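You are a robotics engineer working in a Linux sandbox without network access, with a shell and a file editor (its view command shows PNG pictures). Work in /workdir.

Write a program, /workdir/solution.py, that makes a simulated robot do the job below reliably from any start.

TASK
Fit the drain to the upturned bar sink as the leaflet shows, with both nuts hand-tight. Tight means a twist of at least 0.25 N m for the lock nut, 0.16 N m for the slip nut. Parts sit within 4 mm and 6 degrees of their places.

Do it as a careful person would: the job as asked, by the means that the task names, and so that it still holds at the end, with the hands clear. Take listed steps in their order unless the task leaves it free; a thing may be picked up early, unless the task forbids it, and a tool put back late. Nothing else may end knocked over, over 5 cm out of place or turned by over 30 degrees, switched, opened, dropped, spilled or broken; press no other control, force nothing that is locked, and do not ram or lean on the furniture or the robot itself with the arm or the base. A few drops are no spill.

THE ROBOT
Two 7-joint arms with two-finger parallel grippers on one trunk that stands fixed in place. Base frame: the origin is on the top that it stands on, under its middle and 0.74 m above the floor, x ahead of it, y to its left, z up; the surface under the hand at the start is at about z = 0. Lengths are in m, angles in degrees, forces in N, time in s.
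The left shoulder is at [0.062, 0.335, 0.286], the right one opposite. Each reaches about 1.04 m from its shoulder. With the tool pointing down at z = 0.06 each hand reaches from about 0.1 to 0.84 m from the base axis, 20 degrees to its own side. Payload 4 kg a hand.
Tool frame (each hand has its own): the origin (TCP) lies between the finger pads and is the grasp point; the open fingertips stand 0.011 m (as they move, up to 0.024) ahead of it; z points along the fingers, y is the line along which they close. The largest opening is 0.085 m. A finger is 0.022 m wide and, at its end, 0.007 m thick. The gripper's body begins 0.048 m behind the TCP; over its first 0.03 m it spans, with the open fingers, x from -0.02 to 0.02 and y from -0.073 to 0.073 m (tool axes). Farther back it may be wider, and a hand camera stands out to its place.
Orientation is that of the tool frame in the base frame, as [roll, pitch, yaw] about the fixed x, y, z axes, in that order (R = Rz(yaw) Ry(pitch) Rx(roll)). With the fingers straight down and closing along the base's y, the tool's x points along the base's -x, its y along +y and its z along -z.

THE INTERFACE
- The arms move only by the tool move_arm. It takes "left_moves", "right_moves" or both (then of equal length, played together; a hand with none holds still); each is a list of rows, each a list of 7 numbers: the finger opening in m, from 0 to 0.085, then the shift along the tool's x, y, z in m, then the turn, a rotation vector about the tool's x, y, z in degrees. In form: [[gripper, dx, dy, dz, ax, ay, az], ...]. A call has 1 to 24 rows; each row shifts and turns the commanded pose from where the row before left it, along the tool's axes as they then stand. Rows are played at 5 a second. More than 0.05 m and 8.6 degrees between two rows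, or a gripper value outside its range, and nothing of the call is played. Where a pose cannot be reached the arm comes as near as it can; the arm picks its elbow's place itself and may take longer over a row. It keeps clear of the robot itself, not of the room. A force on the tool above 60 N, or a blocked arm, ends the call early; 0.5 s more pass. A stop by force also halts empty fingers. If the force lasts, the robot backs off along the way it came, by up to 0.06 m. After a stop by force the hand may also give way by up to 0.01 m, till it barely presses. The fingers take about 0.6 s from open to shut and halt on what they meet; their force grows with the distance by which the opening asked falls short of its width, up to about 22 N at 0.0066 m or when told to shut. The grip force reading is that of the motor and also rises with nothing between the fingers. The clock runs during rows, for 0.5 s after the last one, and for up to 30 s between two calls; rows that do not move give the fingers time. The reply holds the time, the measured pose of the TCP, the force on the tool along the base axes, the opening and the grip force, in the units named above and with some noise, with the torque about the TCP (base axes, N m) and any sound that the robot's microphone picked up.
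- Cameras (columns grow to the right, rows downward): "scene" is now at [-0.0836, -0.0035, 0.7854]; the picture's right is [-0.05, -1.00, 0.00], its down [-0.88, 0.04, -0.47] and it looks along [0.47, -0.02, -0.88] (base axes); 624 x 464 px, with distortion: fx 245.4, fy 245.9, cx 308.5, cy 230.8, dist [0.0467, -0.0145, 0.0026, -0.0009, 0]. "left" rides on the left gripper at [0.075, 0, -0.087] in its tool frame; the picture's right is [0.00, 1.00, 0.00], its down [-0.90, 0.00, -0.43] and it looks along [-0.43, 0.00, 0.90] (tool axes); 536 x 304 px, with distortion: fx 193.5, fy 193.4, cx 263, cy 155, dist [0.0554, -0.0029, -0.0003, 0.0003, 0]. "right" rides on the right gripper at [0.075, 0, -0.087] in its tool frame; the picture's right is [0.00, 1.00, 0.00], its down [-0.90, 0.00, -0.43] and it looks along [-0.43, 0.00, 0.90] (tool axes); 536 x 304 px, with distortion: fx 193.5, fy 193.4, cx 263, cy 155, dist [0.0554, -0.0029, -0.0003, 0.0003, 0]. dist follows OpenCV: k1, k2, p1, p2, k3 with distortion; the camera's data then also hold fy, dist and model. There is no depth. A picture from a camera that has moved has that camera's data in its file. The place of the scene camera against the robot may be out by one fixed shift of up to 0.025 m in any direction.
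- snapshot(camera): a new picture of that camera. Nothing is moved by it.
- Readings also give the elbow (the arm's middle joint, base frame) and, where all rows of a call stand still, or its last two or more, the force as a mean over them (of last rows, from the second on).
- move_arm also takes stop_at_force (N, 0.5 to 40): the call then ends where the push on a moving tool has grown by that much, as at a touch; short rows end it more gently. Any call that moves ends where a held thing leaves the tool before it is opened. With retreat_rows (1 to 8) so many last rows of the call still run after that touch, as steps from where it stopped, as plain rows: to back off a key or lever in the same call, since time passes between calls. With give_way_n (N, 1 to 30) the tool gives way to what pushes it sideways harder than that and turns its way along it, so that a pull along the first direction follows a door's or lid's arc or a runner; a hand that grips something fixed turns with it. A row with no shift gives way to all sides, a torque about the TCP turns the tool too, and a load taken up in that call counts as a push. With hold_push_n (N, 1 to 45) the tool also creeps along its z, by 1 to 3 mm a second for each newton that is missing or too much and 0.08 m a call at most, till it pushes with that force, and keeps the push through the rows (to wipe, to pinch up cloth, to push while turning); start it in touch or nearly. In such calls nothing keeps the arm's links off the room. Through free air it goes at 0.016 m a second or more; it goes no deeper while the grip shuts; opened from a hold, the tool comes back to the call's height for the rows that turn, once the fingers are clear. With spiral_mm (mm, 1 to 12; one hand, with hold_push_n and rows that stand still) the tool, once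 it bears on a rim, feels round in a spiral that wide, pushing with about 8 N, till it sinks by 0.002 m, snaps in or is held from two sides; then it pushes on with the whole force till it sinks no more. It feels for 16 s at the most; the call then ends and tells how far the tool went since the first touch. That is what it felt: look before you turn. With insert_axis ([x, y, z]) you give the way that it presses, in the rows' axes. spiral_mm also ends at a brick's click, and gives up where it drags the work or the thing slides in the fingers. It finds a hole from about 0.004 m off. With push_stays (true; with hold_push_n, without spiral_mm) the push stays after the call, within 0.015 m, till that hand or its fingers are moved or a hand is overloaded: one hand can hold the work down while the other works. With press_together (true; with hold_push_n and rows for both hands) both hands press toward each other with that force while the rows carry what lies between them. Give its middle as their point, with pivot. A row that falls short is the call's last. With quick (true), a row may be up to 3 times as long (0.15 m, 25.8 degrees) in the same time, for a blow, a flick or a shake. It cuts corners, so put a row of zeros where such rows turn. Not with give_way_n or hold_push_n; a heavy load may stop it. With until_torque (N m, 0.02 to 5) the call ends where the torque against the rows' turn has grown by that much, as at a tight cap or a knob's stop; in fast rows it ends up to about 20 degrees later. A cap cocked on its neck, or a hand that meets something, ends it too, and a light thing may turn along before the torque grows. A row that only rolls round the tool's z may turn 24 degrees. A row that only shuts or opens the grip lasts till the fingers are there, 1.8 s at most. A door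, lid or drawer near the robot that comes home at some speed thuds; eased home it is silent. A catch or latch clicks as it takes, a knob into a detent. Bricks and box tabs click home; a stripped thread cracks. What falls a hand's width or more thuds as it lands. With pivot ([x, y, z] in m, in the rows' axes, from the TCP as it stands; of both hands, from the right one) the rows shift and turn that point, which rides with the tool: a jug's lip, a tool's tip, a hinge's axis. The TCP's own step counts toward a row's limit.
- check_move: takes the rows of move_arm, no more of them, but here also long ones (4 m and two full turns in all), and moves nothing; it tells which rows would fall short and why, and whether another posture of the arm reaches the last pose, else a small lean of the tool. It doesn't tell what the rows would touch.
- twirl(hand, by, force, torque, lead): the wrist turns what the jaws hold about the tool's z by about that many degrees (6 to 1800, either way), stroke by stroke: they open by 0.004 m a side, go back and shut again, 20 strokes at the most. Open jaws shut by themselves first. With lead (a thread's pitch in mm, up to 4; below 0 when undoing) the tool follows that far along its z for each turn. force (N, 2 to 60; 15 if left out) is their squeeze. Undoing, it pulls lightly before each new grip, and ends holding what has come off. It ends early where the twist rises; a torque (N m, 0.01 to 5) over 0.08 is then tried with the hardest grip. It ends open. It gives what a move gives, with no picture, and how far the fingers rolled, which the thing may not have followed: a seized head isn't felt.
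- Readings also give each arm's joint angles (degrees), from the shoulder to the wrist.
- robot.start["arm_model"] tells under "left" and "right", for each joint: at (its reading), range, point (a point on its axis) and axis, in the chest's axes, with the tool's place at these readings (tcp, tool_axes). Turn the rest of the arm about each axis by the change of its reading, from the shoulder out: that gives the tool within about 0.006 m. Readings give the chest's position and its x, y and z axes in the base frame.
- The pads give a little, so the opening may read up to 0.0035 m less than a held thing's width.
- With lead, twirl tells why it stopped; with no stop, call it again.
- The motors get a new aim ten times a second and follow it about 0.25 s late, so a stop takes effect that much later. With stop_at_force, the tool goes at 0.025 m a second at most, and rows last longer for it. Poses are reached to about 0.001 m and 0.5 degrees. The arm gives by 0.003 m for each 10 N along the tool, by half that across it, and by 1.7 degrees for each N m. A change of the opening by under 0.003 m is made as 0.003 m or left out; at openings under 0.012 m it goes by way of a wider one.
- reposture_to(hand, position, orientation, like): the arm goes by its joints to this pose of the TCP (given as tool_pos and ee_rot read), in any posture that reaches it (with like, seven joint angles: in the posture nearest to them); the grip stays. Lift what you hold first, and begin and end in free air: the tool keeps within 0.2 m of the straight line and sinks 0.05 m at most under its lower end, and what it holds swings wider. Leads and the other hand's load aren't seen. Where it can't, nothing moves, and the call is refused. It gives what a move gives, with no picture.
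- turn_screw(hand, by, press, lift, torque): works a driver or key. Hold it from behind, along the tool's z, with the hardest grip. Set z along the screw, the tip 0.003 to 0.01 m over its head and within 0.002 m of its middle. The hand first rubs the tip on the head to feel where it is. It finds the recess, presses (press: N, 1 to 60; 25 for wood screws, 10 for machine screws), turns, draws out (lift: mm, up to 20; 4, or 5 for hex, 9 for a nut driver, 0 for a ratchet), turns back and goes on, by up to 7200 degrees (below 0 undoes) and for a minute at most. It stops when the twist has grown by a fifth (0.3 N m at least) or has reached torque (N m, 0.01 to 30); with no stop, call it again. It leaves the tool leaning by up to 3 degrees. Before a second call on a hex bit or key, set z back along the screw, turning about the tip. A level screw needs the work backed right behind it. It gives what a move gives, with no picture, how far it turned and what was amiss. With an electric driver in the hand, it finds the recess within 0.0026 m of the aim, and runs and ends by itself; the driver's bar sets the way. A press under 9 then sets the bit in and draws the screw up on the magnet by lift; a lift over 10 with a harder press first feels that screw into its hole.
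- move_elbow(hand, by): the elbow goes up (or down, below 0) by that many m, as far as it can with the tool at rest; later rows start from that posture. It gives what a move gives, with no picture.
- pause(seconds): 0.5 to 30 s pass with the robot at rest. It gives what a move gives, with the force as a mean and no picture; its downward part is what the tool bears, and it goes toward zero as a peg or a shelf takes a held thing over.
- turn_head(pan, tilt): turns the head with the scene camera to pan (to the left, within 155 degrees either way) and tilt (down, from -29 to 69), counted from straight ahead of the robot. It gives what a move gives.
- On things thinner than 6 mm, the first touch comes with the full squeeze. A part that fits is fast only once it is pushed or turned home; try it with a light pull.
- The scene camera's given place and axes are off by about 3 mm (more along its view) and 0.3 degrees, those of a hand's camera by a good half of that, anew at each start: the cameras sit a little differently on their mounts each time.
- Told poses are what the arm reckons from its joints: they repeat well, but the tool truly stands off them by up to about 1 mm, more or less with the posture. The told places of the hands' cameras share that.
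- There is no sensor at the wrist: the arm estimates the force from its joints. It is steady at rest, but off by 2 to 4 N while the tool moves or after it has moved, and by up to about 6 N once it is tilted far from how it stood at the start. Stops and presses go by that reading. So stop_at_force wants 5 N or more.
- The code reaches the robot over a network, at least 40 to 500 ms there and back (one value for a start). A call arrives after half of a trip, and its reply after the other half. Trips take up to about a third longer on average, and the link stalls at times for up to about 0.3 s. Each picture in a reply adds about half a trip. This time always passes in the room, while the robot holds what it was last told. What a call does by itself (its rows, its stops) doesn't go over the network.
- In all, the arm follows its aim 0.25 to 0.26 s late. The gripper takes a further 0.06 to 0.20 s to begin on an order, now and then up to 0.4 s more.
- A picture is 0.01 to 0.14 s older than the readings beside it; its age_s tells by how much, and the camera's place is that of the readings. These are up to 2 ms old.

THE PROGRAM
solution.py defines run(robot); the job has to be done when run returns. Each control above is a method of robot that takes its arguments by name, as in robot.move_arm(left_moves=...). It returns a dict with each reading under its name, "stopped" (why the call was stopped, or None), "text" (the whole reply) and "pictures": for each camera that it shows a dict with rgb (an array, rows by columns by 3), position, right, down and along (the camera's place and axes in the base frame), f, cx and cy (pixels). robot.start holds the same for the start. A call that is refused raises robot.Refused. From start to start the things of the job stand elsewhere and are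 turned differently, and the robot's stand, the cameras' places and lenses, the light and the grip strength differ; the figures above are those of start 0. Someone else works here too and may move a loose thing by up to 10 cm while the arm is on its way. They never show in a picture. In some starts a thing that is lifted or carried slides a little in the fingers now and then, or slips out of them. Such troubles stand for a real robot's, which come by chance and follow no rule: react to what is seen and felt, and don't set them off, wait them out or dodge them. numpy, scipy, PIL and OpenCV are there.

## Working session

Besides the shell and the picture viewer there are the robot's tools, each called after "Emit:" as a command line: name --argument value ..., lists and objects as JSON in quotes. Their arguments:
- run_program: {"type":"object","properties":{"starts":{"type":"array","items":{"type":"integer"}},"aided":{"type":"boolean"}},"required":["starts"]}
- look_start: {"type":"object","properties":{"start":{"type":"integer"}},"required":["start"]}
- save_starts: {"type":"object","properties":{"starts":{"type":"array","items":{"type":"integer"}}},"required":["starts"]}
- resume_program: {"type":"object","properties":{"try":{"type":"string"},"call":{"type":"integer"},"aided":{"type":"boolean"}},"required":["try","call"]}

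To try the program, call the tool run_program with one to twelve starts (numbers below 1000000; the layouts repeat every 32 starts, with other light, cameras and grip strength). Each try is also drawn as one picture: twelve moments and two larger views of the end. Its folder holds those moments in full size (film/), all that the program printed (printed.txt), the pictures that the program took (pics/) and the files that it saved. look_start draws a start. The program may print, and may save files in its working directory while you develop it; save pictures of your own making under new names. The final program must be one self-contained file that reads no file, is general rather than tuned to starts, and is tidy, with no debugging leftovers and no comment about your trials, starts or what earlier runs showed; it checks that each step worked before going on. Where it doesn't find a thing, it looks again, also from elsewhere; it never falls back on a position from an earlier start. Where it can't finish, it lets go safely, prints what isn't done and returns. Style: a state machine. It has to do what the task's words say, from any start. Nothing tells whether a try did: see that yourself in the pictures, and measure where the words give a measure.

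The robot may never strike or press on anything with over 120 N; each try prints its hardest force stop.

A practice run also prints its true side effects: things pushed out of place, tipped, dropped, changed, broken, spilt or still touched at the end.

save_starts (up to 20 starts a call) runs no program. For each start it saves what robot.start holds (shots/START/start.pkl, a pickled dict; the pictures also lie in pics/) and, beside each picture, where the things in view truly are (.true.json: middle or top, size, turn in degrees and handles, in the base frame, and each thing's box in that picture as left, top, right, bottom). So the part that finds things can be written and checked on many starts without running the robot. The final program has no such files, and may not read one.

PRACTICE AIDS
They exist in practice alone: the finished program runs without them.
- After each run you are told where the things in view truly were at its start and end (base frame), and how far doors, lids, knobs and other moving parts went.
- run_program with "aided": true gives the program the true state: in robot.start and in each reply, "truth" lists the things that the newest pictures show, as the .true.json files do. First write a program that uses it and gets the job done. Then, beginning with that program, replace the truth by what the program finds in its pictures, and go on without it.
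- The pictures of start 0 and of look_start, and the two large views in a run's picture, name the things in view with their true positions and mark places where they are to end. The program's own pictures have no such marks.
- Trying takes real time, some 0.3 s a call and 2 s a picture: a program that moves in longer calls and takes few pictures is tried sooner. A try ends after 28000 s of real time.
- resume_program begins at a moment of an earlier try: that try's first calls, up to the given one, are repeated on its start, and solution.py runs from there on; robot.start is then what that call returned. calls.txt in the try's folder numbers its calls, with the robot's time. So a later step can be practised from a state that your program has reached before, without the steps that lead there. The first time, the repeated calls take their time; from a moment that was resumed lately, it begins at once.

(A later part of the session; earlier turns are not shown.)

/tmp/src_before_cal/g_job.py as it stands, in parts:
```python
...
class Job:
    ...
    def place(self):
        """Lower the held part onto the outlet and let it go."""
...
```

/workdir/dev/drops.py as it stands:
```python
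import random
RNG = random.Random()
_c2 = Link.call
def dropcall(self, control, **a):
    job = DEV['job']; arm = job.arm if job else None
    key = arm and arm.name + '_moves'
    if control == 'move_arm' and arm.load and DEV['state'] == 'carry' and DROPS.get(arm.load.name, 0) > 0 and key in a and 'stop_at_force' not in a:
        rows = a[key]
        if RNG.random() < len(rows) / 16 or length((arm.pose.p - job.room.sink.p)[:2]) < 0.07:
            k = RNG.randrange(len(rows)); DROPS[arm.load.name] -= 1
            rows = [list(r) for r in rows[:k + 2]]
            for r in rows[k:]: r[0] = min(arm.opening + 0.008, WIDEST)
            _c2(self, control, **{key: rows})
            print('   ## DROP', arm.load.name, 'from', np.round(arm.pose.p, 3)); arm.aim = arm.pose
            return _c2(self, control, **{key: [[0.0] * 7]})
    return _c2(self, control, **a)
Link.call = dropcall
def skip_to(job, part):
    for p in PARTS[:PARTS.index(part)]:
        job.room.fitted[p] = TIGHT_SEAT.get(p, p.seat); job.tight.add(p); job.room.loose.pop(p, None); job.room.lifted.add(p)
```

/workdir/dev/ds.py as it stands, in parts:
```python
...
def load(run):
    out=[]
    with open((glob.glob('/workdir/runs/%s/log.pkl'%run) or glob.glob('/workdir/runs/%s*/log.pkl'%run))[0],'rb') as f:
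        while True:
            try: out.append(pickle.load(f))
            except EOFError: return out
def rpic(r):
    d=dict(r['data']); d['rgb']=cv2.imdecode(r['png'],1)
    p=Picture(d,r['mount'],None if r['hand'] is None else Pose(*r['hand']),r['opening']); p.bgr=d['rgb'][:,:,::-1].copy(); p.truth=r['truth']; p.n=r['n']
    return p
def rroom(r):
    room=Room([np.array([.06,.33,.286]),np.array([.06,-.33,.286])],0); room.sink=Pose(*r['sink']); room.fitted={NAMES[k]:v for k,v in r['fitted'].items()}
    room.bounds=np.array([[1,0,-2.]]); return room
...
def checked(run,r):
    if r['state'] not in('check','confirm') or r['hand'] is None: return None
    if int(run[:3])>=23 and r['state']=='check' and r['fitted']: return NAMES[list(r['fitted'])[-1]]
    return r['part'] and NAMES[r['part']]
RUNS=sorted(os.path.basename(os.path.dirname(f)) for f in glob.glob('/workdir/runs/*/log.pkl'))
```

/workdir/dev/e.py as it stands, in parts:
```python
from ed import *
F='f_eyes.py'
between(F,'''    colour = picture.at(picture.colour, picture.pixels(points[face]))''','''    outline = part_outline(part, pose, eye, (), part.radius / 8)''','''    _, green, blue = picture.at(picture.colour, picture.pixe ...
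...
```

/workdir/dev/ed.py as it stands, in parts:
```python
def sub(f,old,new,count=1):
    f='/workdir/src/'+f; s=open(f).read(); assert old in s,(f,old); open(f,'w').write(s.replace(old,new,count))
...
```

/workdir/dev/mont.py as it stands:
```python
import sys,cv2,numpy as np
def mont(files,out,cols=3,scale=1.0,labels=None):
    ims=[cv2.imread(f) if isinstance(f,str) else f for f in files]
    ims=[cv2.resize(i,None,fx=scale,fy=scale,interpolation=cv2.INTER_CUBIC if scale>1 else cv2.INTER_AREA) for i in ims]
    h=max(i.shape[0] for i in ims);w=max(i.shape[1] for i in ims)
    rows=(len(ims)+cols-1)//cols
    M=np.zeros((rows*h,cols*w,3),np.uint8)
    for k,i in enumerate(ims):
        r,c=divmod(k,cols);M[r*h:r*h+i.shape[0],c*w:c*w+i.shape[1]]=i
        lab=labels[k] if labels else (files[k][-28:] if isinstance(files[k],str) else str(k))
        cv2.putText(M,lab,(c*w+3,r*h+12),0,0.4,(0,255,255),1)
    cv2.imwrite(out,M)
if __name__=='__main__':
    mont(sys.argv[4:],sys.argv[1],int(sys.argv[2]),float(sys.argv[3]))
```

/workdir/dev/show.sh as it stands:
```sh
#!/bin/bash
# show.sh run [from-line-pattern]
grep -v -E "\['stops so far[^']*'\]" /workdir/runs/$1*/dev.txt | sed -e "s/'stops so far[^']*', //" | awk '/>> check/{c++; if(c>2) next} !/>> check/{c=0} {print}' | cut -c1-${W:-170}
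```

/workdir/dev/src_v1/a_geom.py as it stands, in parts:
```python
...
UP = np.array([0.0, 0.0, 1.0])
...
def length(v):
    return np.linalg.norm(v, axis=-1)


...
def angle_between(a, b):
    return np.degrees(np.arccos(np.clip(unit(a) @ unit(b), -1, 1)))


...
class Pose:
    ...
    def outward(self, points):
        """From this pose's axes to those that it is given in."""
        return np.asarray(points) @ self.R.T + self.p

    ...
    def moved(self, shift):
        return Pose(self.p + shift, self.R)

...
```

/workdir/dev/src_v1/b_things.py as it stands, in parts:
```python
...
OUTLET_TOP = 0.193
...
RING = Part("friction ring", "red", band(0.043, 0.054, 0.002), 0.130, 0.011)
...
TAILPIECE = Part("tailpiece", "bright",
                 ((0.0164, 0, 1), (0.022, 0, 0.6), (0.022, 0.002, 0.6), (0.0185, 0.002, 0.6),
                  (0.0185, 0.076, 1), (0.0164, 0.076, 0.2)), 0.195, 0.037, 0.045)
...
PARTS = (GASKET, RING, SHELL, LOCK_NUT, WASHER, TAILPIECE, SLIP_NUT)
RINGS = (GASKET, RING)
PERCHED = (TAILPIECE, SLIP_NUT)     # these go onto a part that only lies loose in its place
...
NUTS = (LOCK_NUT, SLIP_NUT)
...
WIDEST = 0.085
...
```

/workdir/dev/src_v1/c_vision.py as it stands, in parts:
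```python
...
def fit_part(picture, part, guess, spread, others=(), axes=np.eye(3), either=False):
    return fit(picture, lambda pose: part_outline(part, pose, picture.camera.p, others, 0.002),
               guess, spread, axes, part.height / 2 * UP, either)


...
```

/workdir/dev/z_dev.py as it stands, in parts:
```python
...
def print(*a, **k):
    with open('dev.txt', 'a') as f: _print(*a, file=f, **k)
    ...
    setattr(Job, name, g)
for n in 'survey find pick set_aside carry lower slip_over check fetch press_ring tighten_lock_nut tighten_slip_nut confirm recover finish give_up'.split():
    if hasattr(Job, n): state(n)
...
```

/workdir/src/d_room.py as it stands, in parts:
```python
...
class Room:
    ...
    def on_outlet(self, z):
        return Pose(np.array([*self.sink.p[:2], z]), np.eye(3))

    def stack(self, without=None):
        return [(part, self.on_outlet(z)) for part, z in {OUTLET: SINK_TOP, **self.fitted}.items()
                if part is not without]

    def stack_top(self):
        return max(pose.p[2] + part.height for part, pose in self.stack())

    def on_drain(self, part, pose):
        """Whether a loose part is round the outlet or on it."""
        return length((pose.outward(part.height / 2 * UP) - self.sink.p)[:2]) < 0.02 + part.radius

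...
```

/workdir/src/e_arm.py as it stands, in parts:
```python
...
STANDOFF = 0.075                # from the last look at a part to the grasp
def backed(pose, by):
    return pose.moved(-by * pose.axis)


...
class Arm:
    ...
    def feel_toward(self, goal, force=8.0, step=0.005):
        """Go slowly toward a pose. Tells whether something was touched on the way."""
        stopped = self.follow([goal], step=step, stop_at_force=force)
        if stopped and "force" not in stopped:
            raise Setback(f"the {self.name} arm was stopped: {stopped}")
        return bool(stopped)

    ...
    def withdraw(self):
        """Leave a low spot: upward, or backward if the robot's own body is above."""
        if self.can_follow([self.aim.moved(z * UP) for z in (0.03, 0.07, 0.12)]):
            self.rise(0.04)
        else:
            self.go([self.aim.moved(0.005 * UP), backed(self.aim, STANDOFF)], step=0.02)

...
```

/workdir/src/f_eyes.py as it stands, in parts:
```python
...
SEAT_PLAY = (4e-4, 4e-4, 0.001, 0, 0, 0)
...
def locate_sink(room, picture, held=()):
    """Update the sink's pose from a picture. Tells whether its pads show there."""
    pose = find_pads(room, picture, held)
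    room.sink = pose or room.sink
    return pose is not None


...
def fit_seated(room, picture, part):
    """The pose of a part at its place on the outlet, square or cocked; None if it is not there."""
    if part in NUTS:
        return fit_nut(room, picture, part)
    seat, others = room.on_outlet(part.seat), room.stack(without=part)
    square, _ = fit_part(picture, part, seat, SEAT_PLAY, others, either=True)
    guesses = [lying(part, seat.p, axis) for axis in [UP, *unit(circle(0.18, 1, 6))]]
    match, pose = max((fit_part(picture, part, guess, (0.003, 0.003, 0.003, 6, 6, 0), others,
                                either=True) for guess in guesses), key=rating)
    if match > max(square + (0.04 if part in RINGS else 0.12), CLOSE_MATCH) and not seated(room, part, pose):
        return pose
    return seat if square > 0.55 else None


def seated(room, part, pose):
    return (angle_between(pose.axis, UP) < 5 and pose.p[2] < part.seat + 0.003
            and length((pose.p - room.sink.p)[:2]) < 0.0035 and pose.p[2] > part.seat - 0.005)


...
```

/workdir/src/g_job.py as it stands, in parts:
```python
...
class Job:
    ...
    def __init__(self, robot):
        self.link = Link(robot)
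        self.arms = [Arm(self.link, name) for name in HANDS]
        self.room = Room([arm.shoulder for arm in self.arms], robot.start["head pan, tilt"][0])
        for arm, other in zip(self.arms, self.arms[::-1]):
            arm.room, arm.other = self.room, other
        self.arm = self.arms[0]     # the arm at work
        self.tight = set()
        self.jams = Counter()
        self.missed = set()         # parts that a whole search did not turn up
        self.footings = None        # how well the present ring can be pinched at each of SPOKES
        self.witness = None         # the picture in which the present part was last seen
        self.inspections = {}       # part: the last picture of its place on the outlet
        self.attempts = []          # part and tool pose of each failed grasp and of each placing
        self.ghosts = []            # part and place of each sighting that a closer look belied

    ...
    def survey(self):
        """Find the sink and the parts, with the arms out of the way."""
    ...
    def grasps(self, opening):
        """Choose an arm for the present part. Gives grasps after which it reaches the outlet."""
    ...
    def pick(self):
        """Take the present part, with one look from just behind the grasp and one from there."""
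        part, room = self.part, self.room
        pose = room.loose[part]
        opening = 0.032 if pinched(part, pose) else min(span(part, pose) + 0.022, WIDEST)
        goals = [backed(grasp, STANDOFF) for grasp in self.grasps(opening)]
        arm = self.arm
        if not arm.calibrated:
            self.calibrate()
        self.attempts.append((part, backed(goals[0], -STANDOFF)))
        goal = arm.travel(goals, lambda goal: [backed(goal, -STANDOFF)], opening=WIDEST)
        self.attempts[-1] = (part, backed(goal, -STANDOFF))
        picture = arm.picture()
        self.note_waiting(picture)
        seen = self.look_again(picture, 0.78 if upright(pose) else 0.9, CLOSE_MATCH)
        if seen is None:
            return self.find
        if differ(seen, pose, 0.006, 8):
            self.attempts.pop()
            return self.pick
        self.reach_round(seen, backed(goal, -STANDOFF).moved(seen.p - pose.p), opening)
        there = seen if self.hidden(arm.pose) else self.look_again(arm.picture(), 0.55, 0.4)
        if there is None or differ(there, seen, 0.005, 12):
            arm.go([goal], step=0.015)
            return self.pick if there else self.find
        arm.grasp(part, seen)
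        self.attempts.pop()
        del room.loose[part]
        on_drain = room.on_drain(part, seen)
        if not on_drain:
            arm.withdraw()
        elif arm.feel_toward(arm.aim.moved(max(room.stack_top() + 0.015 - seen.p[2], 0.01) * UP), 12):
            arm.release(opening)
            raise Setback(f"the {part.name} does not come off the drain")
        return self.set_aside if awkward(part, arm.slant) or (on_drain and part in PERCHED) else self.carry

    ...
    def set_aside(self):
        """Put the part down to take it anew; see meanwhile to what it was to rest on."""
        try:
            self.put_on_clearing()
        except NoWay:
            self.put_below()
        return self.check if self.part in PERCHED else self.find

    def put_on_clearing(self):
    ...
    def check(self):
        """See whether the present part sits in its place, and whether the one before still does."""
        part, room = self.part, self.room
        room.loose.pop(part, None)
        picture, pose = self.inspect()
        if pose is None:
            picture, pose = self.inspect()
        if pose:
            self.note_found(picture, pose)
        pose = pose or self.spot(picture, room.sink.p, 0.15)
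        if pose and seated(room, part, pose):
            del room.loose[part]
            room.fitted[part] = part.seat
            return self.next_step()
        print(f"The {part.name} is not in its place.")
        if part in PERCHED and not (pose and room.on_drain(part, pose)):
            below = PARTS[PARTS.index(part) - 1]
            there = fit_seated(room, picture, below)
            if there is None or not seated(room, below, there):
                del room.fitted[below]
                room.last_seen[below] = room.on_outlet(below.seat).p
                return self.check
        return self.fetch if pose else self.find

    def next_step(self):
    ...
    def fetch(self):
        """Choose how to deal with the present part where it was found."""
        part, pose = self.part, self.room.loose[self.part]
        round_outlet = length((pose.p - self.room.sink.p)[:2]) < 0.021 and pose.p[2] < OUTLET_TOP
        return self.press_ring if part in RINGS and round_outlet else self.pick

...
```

```bash
cd /workdir/dev; cat > seat7.py <<'E'
from ds import *
from multiprocessing import Pool
def one(run):
    out=[]
    try: L=load(run)
    except Exception: return out
    for r in L:
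        if r['state']!='check' or r['hand'] is None or not r['truth'] or r['sink'] is None: continue
        part=checked(run,r)
        if part is None or part in NUTS: continue
        t=r['truth'].get(part.name)
        room=rroom(r); room.fitted.pop(part,None); p=rpic(r)
        if angle_between(p.camera.R[:,2],-UP)<30 or not locate_sink(room,p): continue
        near=bool(t) and length(np.array(t['centre'])[:2]-room.sink.p[:2])<0.04 and t['centre'][2]>0.12
        tilt=near and min(t['tilt'],180-t['tilt'])
        good=near and tilt<5 and abs(t['centre'][2]-part.seat-part.height/2)<0.004 and length(np.array(t['centre'])[:2]-room.sink.p[:2])<0.004
        seat, others = room.on_outlet(part.seat), room.stack(without=part)
        square,_=fit_part(p,part,seat,SEAT_PLAY,others,either=True)
        signed,_=fit_part(p,part,seat,SEAT_PLAY,others,either=False)
        pose=fit_seated(room,p,part)
        out.append((part.name,'absent' if not near else 'square' if good else 'cocked','absent' if pose is None else 'square' if seated(room,part,pose) else 'cocked',round(square,2),round(signed,2),tilt,run,r['n']))
    return out
if __name__=='__main__':
    with Pool(os.cpu_count()) as P: R=sum(P.map(one,[r for r in RUNS if int(r[:3])>=23],1),[])
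    pickle.dump(R,open('/tmp/seat7.pkl','wb'))
    for k,v in sorted(Counter(x[:3] for x in R).items()):
        s=np.array([x[3:5] for x in R if x[:3]==k]); print(k,v,np.percentile(s[:,0],[0,2,10,50,90,100]).round(2),np.percentile(s[:,1],[0,2,10,50,90,100]).round(2))
    for x in R:
        if x[1]!=x[2] and 'square' in x[1:3]: print(x)
E
nproc; time python3 seat7.py
```

```text
2
('friction ring', 'absent', 'absent') 4 [0.   0.   0.   0.02 0.05 0.06] [-0.06 -0.06 -0.05 -0.02  0.    0.  ]
('friction ring', 'cocked', 'absent') 5 [0.21 0.21 0.23 0.27 0.49 0.5 ] [-0.02 -0.01  0.02  0.12  0.32  0.33]
('friction ring', 'cocked', 'cocked') 1 [0.84 0.84 0.84 0.84 0.84 0.84] [0.68 0.68 0.68 0.68 0.68 0.68]
('friction ring', 'cocked', 'square') 1 [0.62 0.62 0.62 0.62 0.62 0.62] [0.45 0.45 0.45 0.45 0.45 0.45]
('friction ring', 'square', 'square') 104 [0.82 0.85 0.86 0.91 0.93 0.96] [0.82 0.85 0.86 0.91 0.93 0.96]
('lock shell', 'absent', 'absent') 5 [0.34 0.34 0.34 0.37 0.4  0.42] [-0.39 -0.39 -0.39 -0.35 -0.31 -0.31]
('lock shell', 'cocked', 'absent') 1 [0.35 0.35 0.35 0.35 0.35 0.35] [-0.2 -0.2 -0.2 -0.2 -0.2 -0.2]
('lock shell', 'square', 'square') 104 [0.66 0.69 0.72 0.78 0.83 0.86] [0.35 0.39 0.42 0.5  0.55 0.67]
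('rubber gasket', 'cocked', 'cocked') 1 [0.69 0.69 0.69 0.69 0.69 0.69] [0.47 0.47 0.47 0.47 0.47 0.47]
('rubber gasket', 'square', 'square') 110 [0.79 0.8  0.84 0.91 0.94 0.96] [0.44 0.54 0.58 0.64 0.71 0.88]
('tailpiece', 'absent', 'absent') 34 [0.2  0.21 0.23 0.28 0.32 0.38] [-0.06 -0.05 -0.03  0.04  0.18  0.29]
('tailpiece', 'square', 'square') 101 [0.69 0.71 0.77 0.82 0.87 0.89] [0.28 0.46 0.52 0.69 0.79 0.83]
('tailpiece washer', 'absent', 'absent') 20 [0.   0.   0.   0.   0.04 0.17] [-0.17 -0.12 -0.04  0.    0.    0.  ]
('tailpiece washer', 'square', 'cocked') 3 [0.78 0.78 0.79 0.82 0.84 0.84] [0.78 0.78 0.79 0.82 0.84 0.84]
('tailpiece washer', 'square', 'square') 101 [0.83 0.84 0.92 0.97 0.98 0.99] [0.83 0.84 0.92 0.97 0.98 0.99]
('tailpiece washer', 'square', 'cocked', np.float64(0.78), np.float64(0.78), 4, '053_start55', 605)
('tailpiece washer', 'square', 'cocked', np.float64(0.82), np.float64(0.82), 4, '091_start81', 258)
('tailpiece washer', 'square', 'cocked', np.float64(0.84), np.float64(0.84), 4, '091_start87', 250)
('friction ring', 'cocked', 'square', np.float64(0.62), np.float64(0.45), 45, '102_start14', 149)
real	1m19.354s
user	2m32.216s
sys	0m4.344s
```

```bash
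cd /workdir/dev; rm -rf src_v2; cp -r ../src src_v2; python3 - <<'E'
from ed import *
sub('f_eyes.py','    return seat if square > 0.55 else None','    return seat if square > (0.7 if part in RINGS else 0.55) else None')
sub('g_job.py','''        round_outlet = length((pose.p - self.room.sink.p)[:2]) < 0.021 and pose.p[2] < OUTLET_TOP
''','''        round_outlet = (length((pose.p - self.room.sink.p)[:2]) < 0.021
                        and pose.outward(part.cloud)[:, 2].max() < OUTLET_TOP)
''')
sub('g_job.py','''        on_drain = room.on_drain(part, seen)
        if not on_drain:
            arm.withdraw()
        elif arm.feel_toward(arm.aim.moved(max(room.stack_top() + 0.015 - seen.p[2], 0.01) * UP), 12):
''','''        on_drain, foot = room.on_drain(part, seen), seen.outward(part.cloud)[:, 2].min()
        if not on_drain:
            arm.withdraw()
        elif arm.feel_toward(arm.aim.moved(max(room.stack_top() + 0.015 - foot, 0.01) * UP), 12):
''')
sub('g_job.py','''        goals = [backed(grasp, STANDOFF) for grasp in self.grasps(opening)]
        arm = self.arm
''','''        try:
            goals = [backed(grasp, STANDOFF) for grasp in self.grasps(opening)]
        except NoWay:
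            self.ghosts.append((part, pose.p))
            raise
        arm = self.arm
''')
sub('g_job.py','''        self.ghosts = []            # part and place of each sighting that a closer look belied''','''        self.ghosts = []            # part and place of each sighting that came to nothing''')
sub('g_job.py','''        """Put the part down to take it anew; see meanwhile to what it was to rest on."""''','''        """Put the part down to take it anew."""''')
sub('g_job.py','''        return self.check if self.part in PERCHED else self.find
''','''        return self.check_below if self.part in PERCHED else self.find
''')
sub('g_job.py','''        """See whether the present part sits in its place, and whether the one before still does."""''','''        """See whether the present part sits in its place."""''')
sub('g_job.py','''            below = PARTS[PARTS.index(part) - 1]
            there = fit_seated(room, picture, below)
            if there is None or not seated(room, below, there):
                del room.fitted[below]
                room.last_seen[below] = room.on_outlet(below.seat).p
                return self.check
        return self.fetch if pose else self.find
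''','''            return self.check_below
        return self.fetch if pose else self.find

    def check_below(self):
        """Go back to the part on which the present one is to rest, as it may have been knocked."""
        below = PARTS[PARTS.index(self.part) - 1]
        del self.room.fitted[below]
        self.room.last_seen[below] = self.room.on_outlet(below.seat).p
        return self.check
''')
E
sed -i "s/slip_over check fetch/slip_over check check_below fetch/" z_dev.py
cat > x29.py <<'E'
DROPS = {}
def dev_main(job):
    job.survey()
    part = RING if job.room.sink.p[1] < 0.05 else TAILPIECE
    skip_to(job, part); job.room.lifted.add(part); job.room.last_seen[part] = job.room.sink.p
    for a in job.arms: a.jaws = WIDEST
    state = job.check
    for k in range(30):
        if PARTS.index(job.part) > PARTS.index(part): break
        try: state = state()
        except Setback as e: print(f"Setback: {e}."); state = job.recover
E
./build.sh dev dev/drops.py dev/x29.py; sed -n 104,113p ../runs/102_start14/calls.txt
```

```text
2351 solution.py
104 183.8 s move_arm
105 184.3 s check_move
106 188.1 s move_arm
107 189.5 s move_arm
108 191.3 s move_arm
109 192.5 s move_arm
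110 193.2 s check_move
111 195.0 s move_arm
112 196.2 s move_arm
113 196.6 s snapshot
```

Emit:
resume_program --try "102_start14" --call 109 --aided true

```text
start 14: the program ran to its end; ended at 318 s after 64 calls; force stops 0; side effects: none; picture: runs/106_start14/film.png
truly, at the start (base frame, m): rubber gasket middle [0.225, 0.339, 0.02], turned -67.0 degrees; friction ring middle [0.277, 0.214, 0.019], turned -67.0 degrees; lock shell middle [0.213, -0.272, 0.021], turned -112.0 degrees; tailpiece washer middle [0.276, -0.463, 0.006], turned -122.0 degrees; flanged tailpiece middle [0.484, -0.246, 0.038], turned 12.0 degrees; lock nut middle [0.626, -0.195, 0.005], turned -141.0 degrees; slip nut middle [0.446, -0.446, 0.008], turned 72.0 degrees; bar sink middle [0.36, -0.03, 0.097], turned -90.0 degrees; drain leaflet middle [0.646, 0.269, 0.133], turned -95.0 degrees
truly, at the end (base frame, m): rubber gasket middle [0.361, -0.029, 0.129], turned -81.0 degrees; friction ring middle [0.359, -0.031, 0.131], turned 6.0 degrees; lock shell middle [0.213, -0.272, 0.021], turned -112.0 degrees; tailpiece washer middle [0.276, -0.463, 0.006], turned -122.0 degrees; flanged tailpiece middle [0.484, -0.246, 0.038], turned 12.0 degrees; lock nut middle [0.626, -0.195, 0.005], turned -141.0 degrees; slip nut middle [0.446, -0.446, 0.008], turned 72.0 degrees; bar sink middle [0.36, -0.03, 0.097], turned -90.0 degrees; drain leaflet middle [0.646, 0.269, 0.133], turned -95.0 degrees; seal rest middle [0.251, 0.277, 0.009], turned -67.0 degrees
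The friction ring is not in its place.
```

Emit:
resume_program --try "105_start116" --call 309 --aided true

```text
start 116: the program ran to its end; ended at 769 s after 131 calls; force stops 0; side effects: none; picture: runs/107_start116/film.png
truly, at the start (base frame, m): rubber gasket middle [0.617, 0.423, 0.02], turned -136.0 degrees; friction ring middle [0.52, 0.328, 0.019], turned -136.0 degrees; lock shell middle [0.002, 0.19, 0.021], turned -30.0 degrees; tailpiece washer middle [0.018, -0.124, 0.006], turned -67.0 degrees; flanged tailpiece middle [0.099, -0.165, 0.038], turned -41.0 degrees; lock nut middle [0.126, 0.031, 0.005], turned 127.0 degrees; slip nut middle [0.244, -0.104, 0.008], turned -48.0 degrees; bar sink middle [0.304, 0.148, 0.097], turned -135.0 degrees; seal rest middle [0.568, 0.376, 0.009], turned -136.0 degrees
truly, at the end (base frame, m): rubber gasket middle [0.304, 0.15, 0.129], turned -131.0 degrees; friction ring middle [0.306, 0.149, 0.131], turned -132.0 degrees; lock shell middle [0.305, 0.149, 0.153], turned -35.0 degrees; tailpiece washer middle [0.306, 0.15, 0.196], turned -66.0 degrees; flanged tailpiece middle [0.306, 0.15, 0.233], turned -123.0 degrees; lock nut middle [0.305, 0.149, 0.178], turned 107.0 degrees; slip nut middle [0.244, -0.104, 0.008], turned -48.0 degrees; bar sink middle [0.305, 0.149, 0.097], turned -135.0 degrees; sink clip carton middle [0.191, -0.417, 0.04], turned -142.0 degrees
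The tailpiece is not in its place.
```

```bash
cd /workdir; dev/show.sh 106 | head -60; echo; dev/show.sh 107 | head -120
```

```text
== survey [rubber gasket] call 0 t=192
    1 locate_sink True [360.5, -36.1] yaw 90.2 err [0.5, -6.1]
    6 right travel [ 0.277 -0.455  0.38 ] yaw -30 lean 0 q [-15, -10, 12, 101, 2, 88, -3]
    7 best_match rubber gasket e1 0.38 at [742.8, -611.7, -0.0] tilt 0 err [381.8, -582.7, -127.5] (true tilt 0)
    7 best_match rubber gasket e1 0.39 at [742.2, -611.8, -0.0] tilt 0 err [381.2, -582.8, -127.5] (true tilt 0)
== check [friction ring] call 7 t=205
    14 left travel [ 0.342 -0.058  0.257] yaw -131 lean 0 q [53, 26, -2, 82, 1, 72, 76]
    18 left travel [ 0.351 -0.009  0.256] yaw -71 lean 25 q [45, 8, 5, 114, -21, 38, 45]
    24 left travel [ 0.385 -0.022  0.257] yaw 29 lean 0 q [48, 25, 2, 83, -1, 71, -75]
    25 mount_error 3 views [0.4, -0.1, 1.2] [0.14 0.03 0.04] sink [360.9, -29.5]
    28 left travel [ 0.403 -0.036  0.235] yaw 0 lean -12 q [38, 36, -6, 71, -5, 82, -43]
    29 locate_sink True [361.3, -29.5] yaw 89.7 err [1.3, 0.5]
    29 fit_seated friction ring None true [0.353, -0.011, 0.166] [0.122, 0.21] tilt 46 yaw -76.0
    32 right travel [ 0.237 -0.507  0.38 ] yaw -45 lean 0 q [-21, -10, 19, 102, 3, 88, -5]
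    35 left travel [ 0.383 -0.066  0.235] yaw -60 lean -12 q [43, 41, -17, 63, 12, 89, 1]
    36 locate_sink True [361.0, -29.6] yaw 89.7 err [1.0, 0.4]
    36 fit_seated friction ring None true [0.353, -0.011, 0.166] [0.122, 0.21] tilt 46 yaw -76.0
    36 best_match friction ring e3 0.61 at [347.0, -1.6, 159.0] tilt 36 err [-6.2, 9.9, -6.2] (true tilt 46)
    39 left travel [ 0.397 -0.002  0.334] yaw 0 lean 0 q [41, 22, -5, 73, 2, 84, -46]
    40 best_match friction ring W e3 0.93 at [353.0, -11.7, 163.6] tilt 47 err [-0.3, 0.0, -1.7] (true tilt 46)
The friction ring is not in its place.
== fetch [friction ring] call 40 t=267
== pick [friction ring] call 40 t=267
    43 left travel [ 0.302 -0.     0.262] yaw -62 lean 14 q [31, 9, -19, 108, -7, 50, 16]
    44 again 0.97 at [354.1, -11.3, 163.6] tilt 47 err [0.8, 0.3, -1.7] (true tilt 46)
    46 left feel_toward False left [-0.0, 0.0, -0.2] F [1.4, 0.8, 1.9]
    47 left feel_toward False left [0.5, 0.5, 0.4] F [-0.1, 1.1, 0.8]
    48 again 0.89 at [353.7, -10.9, 164.4] tilt 46 err [0.4, 0.7, -0.9] (true tilt 46)
    49 left grasp opening 0.0104 force 35.2 held [5.1, -48.5, 19.8] slant -32
    50 left feel_toward False left [-0.2, 0.1, 1.0] F [-0.5, 1.3, 1.9] foot 0.2449
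== carry [friction ring] call 50 t=294
    54 left travel [ 0.379 -0.075  0.238] yaw 15 lean -32 q [34, 45, -6, 61, -21, 94, -52]
== lower [friction ring] call 54 t=302
    55 fit_held SLIDE [-1.9, -0.1, -1.2] 2.2  at [360.7, -29.4, 218.6] tilt 2 err [-1.3, 0.5, -0.4] (true tilt 2)
    55 locate_sink True [361.0, -30.1] yaw 90.0 err [1.0, -0.1]
    58 left feel_toward False left [-0.3, 0.4, 0.2] F [0.5, 2.4, 1.4] foot 0.1676
== check [friction ring] call 60 t=313
    63 left travel [ 0.421 -0.03   0.226] yaw 0 lean -22 q [34, 44, -6, 60, -10, 94, -38]
    64 locate_sink True [361.8, -29.8] yaw 89.7 err [1.8, 0.2]
    64 fit_seated friction ring [0.0, 0.0, 0.0] tilt 0 true [0.359, -0.031, 0.131] [0.13, 0.132] tilt 0 yaw 6.0

== survey [rubber gasket] call 0 t=552
    1 locate_sink True [302.0, 143.0] yaw 45.2 err [-3.0, -6.0]
    5 right travel [ 0.301 -0.265  0.38 ] yaw 15 lean 0 q [31, -9, 12, 101, 2, 88, -3]
    6 best_match rubber gasket e1 0.32 at [231.8, -434.1, -0.0] tilt 0 err [-72.2, -584.1, -127.5] (true tilt 0)
    6 best_match rubber gasket e1 0.32 at [192.7, -397.2, 0.0] tilt 0 err [-111.3, -547.2, -127.5] (true tilt 0)
== check [tailpiece] call 6 t=558
    11 left travel [0.277 0.095 0.312] yaw -118 lean 0 q [38, 2, -10, 103, 0, 74, 70]
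    15 left travel [0.314 0.134 0.319] yaw -38 lean 12 q [29, -6, -7, 111, -1, 63, 2]
    19 left travel [0.343 0.18  0.312] yaw 42 lean 0 q [22, 3, -6, 103, 0, 74, -70]
    20 mount_error 3 views [0.8, -1.2, -1.2] [ 0.01 -0.01 -0.02] sink [306.2, 149.5]
    23 left travel [0.332 0.173 0.3  ] yaw 45 lean -12 q [17, 5, -2, 104, -11, 76, -61]
    24 locate_sink True [306.3, 149.6] yaw 44.8 err [1.3, 0.6]
    24 fit_seated tailpiece None true [0.282, -0.25, 0.021] [-0.011, 0.052] tilt 92 yaw -26.0
    27 left travel [0.347 0.139 0.3  ] yaw -15 lean -12 q [21, 15, -12, 92, 0, 85, -18]
    28 locate_sink True [306.2, 149.4] yaw 44.8 err [1.2, 0.4]
    28 fit_seated tailpiece None true [0.282, -0.25, 0.021] [-0.011, 0.052] tilt 92 yaw -26.0
    28 best_match tailpiece e3 0.66 at [223.1, 142.5, 148.0] tilt 68 err [-29.8, 372.5, 141.1] (true tilt 92)
    32 left travel [0.236 0.094 0.323] yaw -75 lean 0 q [49, -1, -5, 105, 0, 76, 22]
    33 best_match tailpiece W e3 0.22 at [133.4, 135.3, 79.0] tilt 180 err [-148.6, 385.3, 20.0] (true tilt 92)
The tailpiece is not in its place.
== check_below [tailpiece] call 33 t=601
== check [tailpiece washer] call 33 t=601
    36 right travel [ 0.224 -0.374  0.38 ] yaw -15 lean 0 q [18, -23, 18, 109, 7, 93, -16]
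    39 left travel [0.317 0.108 0.296] yaw -75 lean -12 q [48, 13, 3, 95, 5, 83, 28]
    40 locate_sink True [306.2, 149.2] yaw 44.7 err [1.2, 0.2]
    40 fit_seated tailpiece washer [0.0, 0.0, 0.0] tilt 0 true [0.305, 0.149, 0.196] [0.191, 0.202] tilt 0 yaw -67.0
== find [tailpiece] call 40 t=616
    43 left travel [0.315 0.095 0.302] yaw -75 lean 0 q [45, 6, 3, 101, 0, 73, 33]
    44 locate_sink True [305.9, 149.3] yaw 44.7 err [0.9, 0.3]
    44 best_match tailpiece e3 0.79 at [400.1, 202.9, 187.6] tilt 124 err [148.5, 444.6, 145.4] (true tilt 92)
    47 left travel [0.448 0.19  0.362] yaw -15 lean 0 q [32, 14, 17, 81, -4, 86, 0]
    48 best_match tailpiece W e3 0.39 at [586.3, 145.9, 76.6] tilt 177 err [303.5, 393.8, 17.6] (true tilt 92)
    54 left travel [0.35 0.62 0.38] yaw 45 lean 0 q [-38, 13, 9, 78, -2, 89, 2]
    55 best_match tailpiece e1 0.33 at [310.0, -30.3, 3.0] tilt 0 err [28.0, 219.7, 20.0] (true tilt 92)
    57 best_match tailpiece e3 0.87 at [259.8, -297.2, 22.0] tilt 90 err [-3.1, -14.4, 1.0] (true tilt 92)
    63 left travel [ 0.246 -0.273  0.179] yaw -60 lean 25 q [72, 35, -6, 88, 18, 34, -30]
    64 best_match tailpiece e3 0.94 at [301.3, -217.2, 22.0] tilt 90 err [0.2, -0.0, 1.0] (true tilt 92)
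    67 left travel [ 0.32  -0.217  0.203] yaw 0 lean 10 q [73, 42, 7, 64, 5, 70, -69]
    68 best_match tailpiece W e3 0.94 at [300.9, -217.2, 21.8] tilt 93 err [-0.3, 0.0, -1.1] (true tilt 92)
== fetch [tailpiece] call 68 t=682
== pick [tailpiece] call 68 t=682
    71 left travel [ 0.282 -0.25   0.106] yaw 60 lean 0 q [76, 53, 15, 62, -13, 67, -121]
    72 again 0.99 at [301.0, -217.9, 22.0] tilt 93 err [-0.1, -0.7, -0.9] (true tilt 92)
    74 left feel_toward False left [-0.0, 0.0, 0.7] F [1.2, 0.7, 2.9]
    76 again 0.99 at [301.1, -218.0, 22.0] tilt 93 err [-0.1, -0.7, -0.9] (true tilt 92)
    77 left grasp opening 0.0375 force 29.9 held [38.1, 0.0, 8.9] slant -93
== set_aside [tailpiece] call 79 t=700
    85 left travel [ 0.033 -0.17   0.101] yaw 30 lean -65 q [52, 54, -10, 111, -78, 58, -18]
    86 left feel_toward False left [0.4, -0.2, 0.1] F [-1.0, -4.3, 2.4] foot 0.0211
== check_below [tailpiece] call 88 t=714
== check [tailpiece washer] call 88 t=714
    92 left travel [0.358 0.179 0.287] yaw 30 lean -22 q [26, 16, 17, 96, -18, 86, -35]
    93 locate_sink True [306.4, 149.5] yaw 44.8 err [1.4, 0.5]
    93 fit_seated tailpiece washer [0.0, 0.0, 0.0] tilt 0 true [0.305, 0.149, 0.196] [0.191, 0.202] tilt 0 yaw -67.0
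== find [tailpiece] call 93 t=720
    97 left travel [ 0.09  -0.166  0.175] yaw 0 lean 0 q [89, 32, 5, 88, -3, 60, -84]
    98 best_match tailpiece e3 0.96 at [40.6, -161.1, 0.0] tilt 0 err [0.6, -0.1, 0.0] (true tilt 0)
== fetch [tailpiece] call 98 t=726
== pick [tailpiece] call 98 t=726
    102 right travel [ 0.456 -0.224  0.38 ] yaw 15 lean 0 q [26, 13, 15, 79, -3, 89, 3]
    105 left travel [ 0.041 -0.161  0.143] yaw -15 lean -0 q [92, 34, 0, 91, 0, 55, -77]
    106 again 0.98 at [40.3, -161.2, -0.0] tilt 0 err [0.3, -0.2, -0.0] (true tilt 0)
    108 left feel_toward False left [0.1, 0.2, -0.6] F [1.2, -0.9, 3.0]
    111 again 0.93 at [39.2, -160.8, -1.7] tilt 1 err [-1.2, 0.3, -1.7] (true tilt 0)
    112 left grasp opening 0.0372 force 29.6 held [-0.1, 0.0, 67.7] slant -0
== carry [tailpiece] call 114 t=747
    118 left travel [0.307 0.149 0.295] yaw -15 lean -0 q [46, 1, 10, 108, 0, 72, -21]
== lower [tailpiece] call 118 t=754
    119 fit_held kept at [306.7, 149.4, 227.9] tilt 0 err [0.7, -0.7, -0.1] (true tilt 0)
    119 locate_sink True [306.2, 149.5] yaw 44.8 err [1.2, 0.5]
     >> 121 move_arm ['stopped in row 7 (left hand): the force on the tool changed by as much as was asked; the commanded pose now li']
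    121 left feel_toward True left [-0.6, 0.5, -4.1] F [-1.5, -2.6, 2.4] foot 0.1951
== check [tailpiece] call 123 t=760
    127 right travel [ 0.224 -0.374  0.38 ] yaw -15 lean 0 q [17, -23, 18, 109, 7, 92, -15]
    130 left travel [0.317 0.108 0.3  ] yaw -75 lean -12 q [47, 13, 2, 94, 6, 83, 28]
    131 locate_sink True [305.9, 149.2] yaw 44.7 err [0.9, 0.2]
    131 fit_seated tailpiece [0.0, 0.0, 0.0] tilt 0 true [0.306, 0.15, 0.233] [0.195, 0.271] tilt 0 yaw -123.0
```

```bash
cd /workdir; cat src/a_geom.py src/c_vision.py; sed -n 288,310p src/e_arm.py
```

```text
"""Fit the strainer drain to the upturned bar sink, in the leaflet's order.

Every part of the drain is a turned shape, so it is found by matching the outline of its
profile to the pictures. The sink is found by the two dark pads beside its outlet.
Lengths are in m and angles in degrees, in the base frame unless stated otherwise.
"""
import itertools
from collections import Counter
from contextlib import suppress
from dataclasses import dataclass

import cv2
import numpy as np
from scipy import ndimage
from scipy.spatial import ConvexHull
from scipy.spatial.transform import Rotation

UP = np.array([0.0, 0.0, 1.0])
HANDS = ("left", "right")


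# ---------------------------------------------------------------------------- geometry

def rating(pair):
    """Pairs of a rating and a thing are compared by this."""
    return pair[0]


def length(v):
    return np.linalg.norm(v, axis=-1)


def unit(v):
    return v / (length(v)[..., None] + 1e-12)


def heading(angle):
    return np.array([np.cos(np.radians(angle)), np.sin(np.radians(angle)), 0.0])


def bearing(v):
    return np.degrees(np.arctan2(v[1], v[0]))


def wrap(angle):
    return (angle + 180) % 360 - 180


def angle_between(a, b):
    return np.degrees(np.arccos(np.clip(unit(a) @ unit(b), -1, 1)))


def turn(vector):
    """The rotation matrix of a rotation vector in degrees."""
    return cv2.Rodrigues(np.radians(np.asarray(vector, float)))[0]


def frame_along(axis):
    """Axes whose z is the given direction."""
    side = unit(np.cross(axis, [0.0, 1.0, 0.0] if abs(axis[1]) < 0.9 else [1.0, 0.0, 0.0]))
    return np.column_stack([side, np.cross(axis, side), axis])


def tipped_to(axis):
    """The least rotation that takes the vertical to this direction."""
    return turn(unit(np.cross(UP, axis)) * angle_between(UP, axis))


def grid(reach, step, axes):
    """Shifts along two axes, within reach."""
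    steps = np.arange(-round(reach / step), round(reach / step) + 1) * step
    return np.array(list(itertools.product(steps, steps))) @ np.asarray(axes, float)


def attitude(yaw, lean=0.0):
    """Tool axes: fingers down, camera toward yaw, then leaned about the closing line.

    A positive lean swings the fingers toward yaw and so raises the camera."""
    ahead = heading(yaw)
    return np.column_stack([ahead, np.cross(-UP, ahead), -UP]) @ turn([0, lean, 0])


def circle(radius, z, count=8):
    return np.array([radius * heading(a) + z * UP for a in np.arange(count) * 360 / count])


@dataclass
class Pose:
    p: np.ndarray
    R: np.ndarray

    def outward(self, points):
        """From this pose's axes to those that it is given in."""
        return np.asarray(points) @ self.R.T + self.p

    def inward(self, points):
        return (np.asarray(points) - self.p) @ self.R

    def moved(self, shift):
        return Pose(self.p + shift, self.R)

    def carrying(self, other):
        return Pose(self.outward(other.p), self.R @ other.R)

    def seen_from(self, other):
        return Pose(other.inward(self.p), other.R.T @ self.R)

    def toward(self, other, share):
        swing = Rotation.from_matrix(self.R.T @ other.R).as_rotvec(degrees=True)
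        return Pose(self.p + share * (other.p - self.p), self.R @ turn(share * swing))

    def apart(self, other):
        """Distance and angle to another pose."""
        cosine = (np.trace(self.R.T @ other.R) - 1) / 2
        return length(other.p - self.p), np.degrees(np.arccos(np.clip(cosine, -1, 1)))

    @property
    def axis(self):
        return self.R[:, 2]

    @property
    def yaw(self):
        return bearing(self.R[:, 1]) + 90

    @property
    def lean(self):
        return np.degrees(np.arctan2(self.axis @ heading(self.yaw), -self.axis[2]))


# ---------------------------------------------------------------------------- pictures

TABLE_COLOUR = np.array([1.25, 1.0, 0.74], np.float32)     # where grey has equal channels


class Picture:
    """A colour-balanced picture and its camera. mount corrects the camera's told place."""

    def __init__(self, data, mount, hand=None, opening=None):
        self.told = Pose(np.array(data["position"], float),
                         np.column_stack([data[k] for k in ("right", "down", "along")]))
        self.focal = np.array([data["f"], data.get("fy", data["f"])])
        self.middle = np.array([data["cx"], data["cy"]])
        self.lens = np.array(data.get("dist", np.zeros(5)), float)
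        self.hand, self.opening = hand, opening
        self.remount(mount)
        self.size = np.array(data["rgb"].shape[1::-1])
        self.cover = np.zeros(data["rgb"].shape[:2], np.uint8)      # 1 gripper, 2 border
        if hand is not None:
            for block in gripper_blocks(opening):
                corners = self.pixels(hand.outward(block), clip=False).round().astype(np.int32)
                cv2.fillConvexPoly(self.cover, cv2.convexHull(corners), 1)
            self.cover = cv2.dilate(self.cover, np.ones((5, 5), np.uint8))
        self.cover = np.pad(self.cover[3:-3, 3:-3], 3, constant_values=2)
        self.balance(data["rgb"].astype(np.float32) + 1)
        self.slopes = {}

    def remount(self, mount):
        self.camera = self.told.carrying(Pose(mount[:3], turn(mount[3:])))

    def balance(self, rgb):
        """Scale the colours by the table's, and note where the bare table shows."""
        soft = cv2.blur(rgb, (3, 3))
        red, blue = np.log(soft[..., 0] / soft[..., 1]), np.log(soft[..., 2] / soft[..., 1])
        brown = (red > 0.1) & (red < 0.45) & (blue < -0.15) & (blue > -0.55) & (soft[..., 1] > 45)
        table = np.median(soft[brown], axis=0) if brown.mean() > 0.02 else 115 * TABLE_COLOUR
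        self.colour = rgb * (TABLE_COLOUR / table)
        self.table = ((np.abs(red - np.log(table[0] / table[1])) < 0.075)
                      & (np.abs(blue - np.log(table[2] / table[1])) < 0.12)
                      & (np.abs(np.log(soft[..., 1] / table[1])) < 0.45))

    def pixels(self, points, clip=True):
        local = self.camera.inward(points)
        depth = np.maximum(local[..., 2], 1e-3)
        x, y = local[..., 0] / depth, local[..., 1] / depth
        r2 = np.minimum(x * x + y * y, 3.0)
        k1, k2, p1, p2, k3 = self.lens
        scale = 1 + r2 * (k1 + r2 * (k2 + r2 * k3)) + 2 * (p1 * y + p2 * x) * (r2 < 3)
        uv = np.stack([x * scale + p2 * r2, y * scale + p1 * r2], -1) * self.focal + self.middle
        return np.clip(uv, 0, self.size - 1) if clip else uv

    def at(self, image, uv):
        index = (uv + 0.5).astype(np.intp)
        return image[index[..., 1], index[..., 0]]

    def sees(self, points, uv=None):
        """Which points are in the picture and not behind the gripper."""
        cover = self.at(self.cover, self.pixels(points) if uv is None else uv)
        if self.hand is None:
            return cover == 0
        between_jaws = np.abs((points - self.hand.p) @ self.hand.R[:, 1]) < self.opening / 2
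        return cover <= between_jaws

    def shows_table(self, points):
        """Whether bare table shows where these points would be."""
        return np.mean(self.sees(points) & self.at(self.table, self.pixels(points))) > 0.8

    def bare(self, strict):
        """Where the table shows in whole patches; with strict, not printed card of its colour."""
        bare, size = self.table & (self.cover == 0), 5
        if strict:
            shade = cv2.GaussianBlur(np.log(self.colour[..., 1]), (0, 0), 1.0)
            bare &= np.hypot(*np.gradient(shade)) < 0.06
            size = 11 if self.hand is None else 25
        return cv2.morphologyEx(bare.astype(np.uint8), cv2.MORPH_OPEN, np.ones((size, size), np.uint8)) > 0

    def ground(self, z, step):
        """Points on the level z, one for each step x step pixels."""
        uv = np.mgrid[2:self.size[0] - 2:step, 2:self.size[1] - 2:step].reshape(2, -1).T
        uv = uv[self.at(self.cover, uv) == 0]
        matrix = np.array([[self.focal[0], 0, self.middle[0]], [0, self.focal[1], self.middle[1]],
                           [0, 0, 1]])
        flat = cv2.undistortPoints(uv[:, None].astype(float), matrix, self.lens)[:, 0]
        rays = np.column_stack([flat, np.ones(len(flat))]) @ self.camera.R.T
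        rays = rays[unit(rays)[:, 2] < -0.3]
        return self.camera.p + rays * ((z - self.camera.p[2]) / rays[:, 2:])

    def tinted(self, tint):
        return self.colour @ np.array(TINTS[tint][0], np.float32)

    def slope(self, tint):
        """Per pixel, the way in which the tint falls off: a vector of length 0 to 1."""
        if tint not in self.slopes:
            field = cv2.GaussianBlur(np.maximum(self.tinted(tint), TINTS[tint][1]), (0, 0), 0.8)
            fall = -np.dstack(np.gradient(field)[::-1])
            weak = 0.05 if tint in ("bright", "dark", "light") else 0.02
            self.slopes[tint] = fall / np.hypot(length(fall), weak)[..., None]
        return self.slopes[tint]

    def trace(self, outline, pose):
        """An outline's pixels, and its normals toward the weaker tint."""
        uv, along, across = (self.pixels(pose.outward(outline.points + 1e-4 * step), clip=False)
                             for step in (0, outline.tangents, outline.falls))
        normals = unit(along - uv) @ np.array([[0.0, 1.0], [-1.0, 0.0]])
        return uv, normals * np.sign(np.sum(normals * (across - uv), axis=1))[:, None]

    def amid_table(self, outline, pose):
        """Whether bare table shows along most of an outline."""
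        uv, normals = self.trace(outline.only(outline.free & self.sees(pose.outward(outline.points))), pose)
        return self.at(self.table, np.clip(uv + 4 * normals, 0, self.size - 1)).sum() > 0.6 * len(uv)

    def match(self, outline, pose, shifts=np.zeros((1, 3)), either=False):
        """How well the outline lies on edges, from 0 to 1, for each shift of the pose.

        With either, a border against the background may be darker or brighter."""
        if len(outline.points) < 8:
            return np.zeros(len(shifts))
        points = pose.outward(outline.points) + shifts[:, None]
        uv, normals = self.pixels(points), self.trace(outline, pose)[1]
        agree = np.zeros(uv.shape[:2])
        for name, own in ((outline.tint, outline.free), ("light", ~outline.free)):
            agree[:, own] = np.sum(self.at(self.slope(name), uv[:, own]) * normals[own], axis=-1)
        agree = np.where(outline.free & either, np.abs(agree), agree)
        seen = self.sees(points, uv)
        return np.sum(agree * seen, axis=1) / np.maximum(seen.sum(axis=1), 0.5 * len(normals))

    def edges(self, outline, pose, reach, either=False):
        """The edges within reach pixels of an outline: model points, pixels and normals."""
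        outline = outline.only(self.sees(pose.outward(outline.points)))
        uv, normals = self.trace(outline, pose)
        steps = np.arange(-reach - 1, reach + 1.1, 0.5)
        line = uv[:, None] + steps[:, None] * normals[:, None]
        values = np.where(outline.free[:, None], *(
            ndimage.map_coordinates(cv2.GaussianBlur(self.tinted(name), (0, 0), 0.6),
                                    [line[..., 1], line[..., 0]], order=1)
            for name in (outline.tint, "light")))
        fall, steps = values[:, :-2] - values[:, 2:], steps[1:-1]
        fall = np.where((outline.free & either)[:, None], np.abs(fall), fall)
        peaks = (fall[:, 1:-1] >= fall[:, :-2]) & (fall[:, 1:-1] > fall[:, 2:]) & (fall[:, 1:-1] > 0.025)
        merit = peaks * np.sqrt(np.abs(fall[:, 1:-1])) / (1 + (steps[1:-1] / reach) ** 2)
        best, found = merit.argmax(axis=1) + 1, peaks.any(axis=1)
        before, top, after = (fall[np.arange(len(uv)), best + k] for k in (-1, 0, 1))
        offset = steps[best] + 0.25 * (before - after) / np.minimum(before - 2 * top + after, -1e-9)
        return outline.points[found], (uv + offset[:, None] * normals)[found], normals[found]


def solve(misses, x, spread):
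    """Robust least squares on misses in pixels, with a prior of that spread about zero."""
    for _ in range(4):
        miss = misses(x)
        slopes = np.column_stack([(misses(x + step) - miss) * 100 for step in np.diag(spread / 100)])
        weighted = slopes.T / (1 + (miss / 0.6) ** 2)
        x = x - spread * np.linalg.solve(weighted @ slopes + 2 * np.eye(len(x)),
                                         weighted @ miss + 2 * x / spread)
    return x


def edge_misses(picture, pose, edges):
    points, uv, normals = edges
    return np.sum((picture.pixels(pose.outward(points), clip=False) - uv) * normals, axis=1)


def nudged(pose, x, axes=np.eye(3), pivot=np.zeros(3)):
    """The pose shifted by x[:3] and turned by x[3:] along axes, about a point of its own."""
    R = turn(axes @ x[3:]) @ pose.R
    return Pose(pose.outward(pivot) + axes @ x[:3] - R @ pivot, R)


def fit(picture, outline_at, guess, spread, axes=np.eye(3), pivot=np.zeros(3), either=False):
    """Draw a pose onto the edges in a picture. Gives its match and the pose."""
    x, spread, pose = np.zeros(6), np.maximum(spread, 1e-6), guess
    for reach in (3, 2, 1.5):
        edges = picture.edges(outline_at(pose), pose, reach, either)
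        x = solve(lambda x: edge_misses(picture, nudged(guess, x, axes, pivot), edges), x, spread)
        pose = nudged(guess, x, axes, pivot)
    return picture.match(outline_at(pose), pose, either=either)[0], pose


def fit_part(picture, part, guess, spread, others=(), axes=np.eye(3), either=False):
    return fit(picture, lambda pose: part_outline(part, pose, picture.camera.p, others, 0.002),
               guess, spread, axes, part.height / 2 * UP, either)


def misfit(picture, part, pose):
    """The mean distance of a part's outline from the edges, in pixels: a finer test than a match."""
    outline = part_outline(part, pose, picture.camera.p, (), 0.002)
    misses = np.abs(edge_misses(picture, pose, picture.edges(outline, pose, 3)))
    return 2 - np.sum(np.maximum(2 - misses, 0)) / max(picture.sees(pose.outward(outline.points)).sum(), 1)


def search_sink(picture):
    """Where in a picture the sink's top is most likely to be."""
    cell, half = 0.004, 28
    x, y = np.mgrid[-0.2:1.0:cell, -0.8:0.8:cell]
    level = np.dstack([x, y, np.full_like(x, SINK_TOP)])
    uv = picture.pixels(level).astype(np.float32)
    flat = cv2.remap(np.minimum(picture.tinted("bright"), 1.6), uv[..., 0], uv[..., 1],
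                     cv2.INTER_LINEAR)
    flat[~picture.sees(level)] = 1.0
    offsets = np.dstack(np.mgrid[-half:half + 1, -half:half + 1]) * cell
    best = (-np.inf, None)
    for yaw in range(0, 180, 5):
        out, along = np.abs(offsets @ heading(yaw)[:2]), np.abs(offsets @ heading(yaw + 90)[:2])
        pads = (out > PAD_SPAN[0]) & (out < PAD_SPAN[1]) & (along < PAD_HALF)
        steel = ~pads & (np.maximum(out, along) < 0.108) & (length(offsets) > 0.06)
        dark, bright, square = (cv2.filter2D(image, -1, (mask / mask.sum()).astype(np.float32))
                                for image, mask in ((flat, pads), (flat, steel), (flat ** 2, steel)))
        merit = bright - dark - np.sqrt(np.maximum(square - bright ** 2, 0))
        peak = np.unravel_index(merit.argmax(), merit.shape)
        if merit[peak] > best[0]:
            best = (merit[peak], Pose(level[peak], turn(yaw * UP)))
    return best[1]


def lying(part, middle, axis):
    """The pose of a part with this axis that rests on the level of middle, below that point."""
    R = frame_along(axis)
    rise = np.max(-(part.profile[:, 1] - part.height / 2) * axis[2]
                  + part.profile[:, 0] * length(axis[:2]))
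    return Pose(middle + rise * UP - part.height / 2 * axis, R)


def search_part(picture, part, axis, spots):
    """The best few of the spots for a part that rests there with this axis: match and pose."""
    if not len(spots):
        return []
    either = spots[0, 2] >= SINK_TOP - 0.001
    tiles = (picture.pixels(spots) // 64) @ [1, 100]
    merit = np.zeros(len(spots))
    for tile in np.unique(tiles):
        here = np.flatnonzero(tiles == tile)
        middle = spots[here].mean(axis=0)
        pose = lying(part, middle, axis)
        outline = part_outline(part, pose, picture.camera.p, (), part.radius / 4.5)
        merit[here] = picture.match(outline, pose, spots[here] - middle, either)
    poses = []
    while len(poses) < 6 and merit.max() > 0.28:
        best = spots[merit.argmax()]
        poses.append((merit.max(), lying(part, best, axis)))
        merit[length(spots - best) < 0.015] = 0
    return poses



    def travel(self, goals, onward=lambda goal: (), opening=None):
        """Go to the first of these poses that can be got to, and be gone on from."""
        self.jaws = opening or self.jaws
        for goal in goals:
            route = self.route_to(goal, onward(goal))
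            if route:
                rolls = np.abs(wrap(np.diff(self.postures([self.aim] + route)[:, 4])))
                legs = np.cumsum(np.maximum(rolls / 45, 1 / 9)).astype(int)
                for leg in np.unique(legs):
                    self.go([route[k] for k in np.flatnonzero(legs == leg)],
                            step=0.03 if self.load else 0.045)
                    self.straighten()
                self.go([goal])
                return goal
        raise NoWay(f"the {self.name} hand has no way to where it is needed")

    def straighten(self):
        """Bring a strayed elbow back up, so that the arm stands as it was planned.

        A wrist that is bent backward comes right by itself, unless the forearm has rolled over."""
        start, planned = self.joints, self.postures([self.aim])[0]
        strayed = abs(start[2]) > 20 if start[5] > 0 else abs(start[4]) > 90
```

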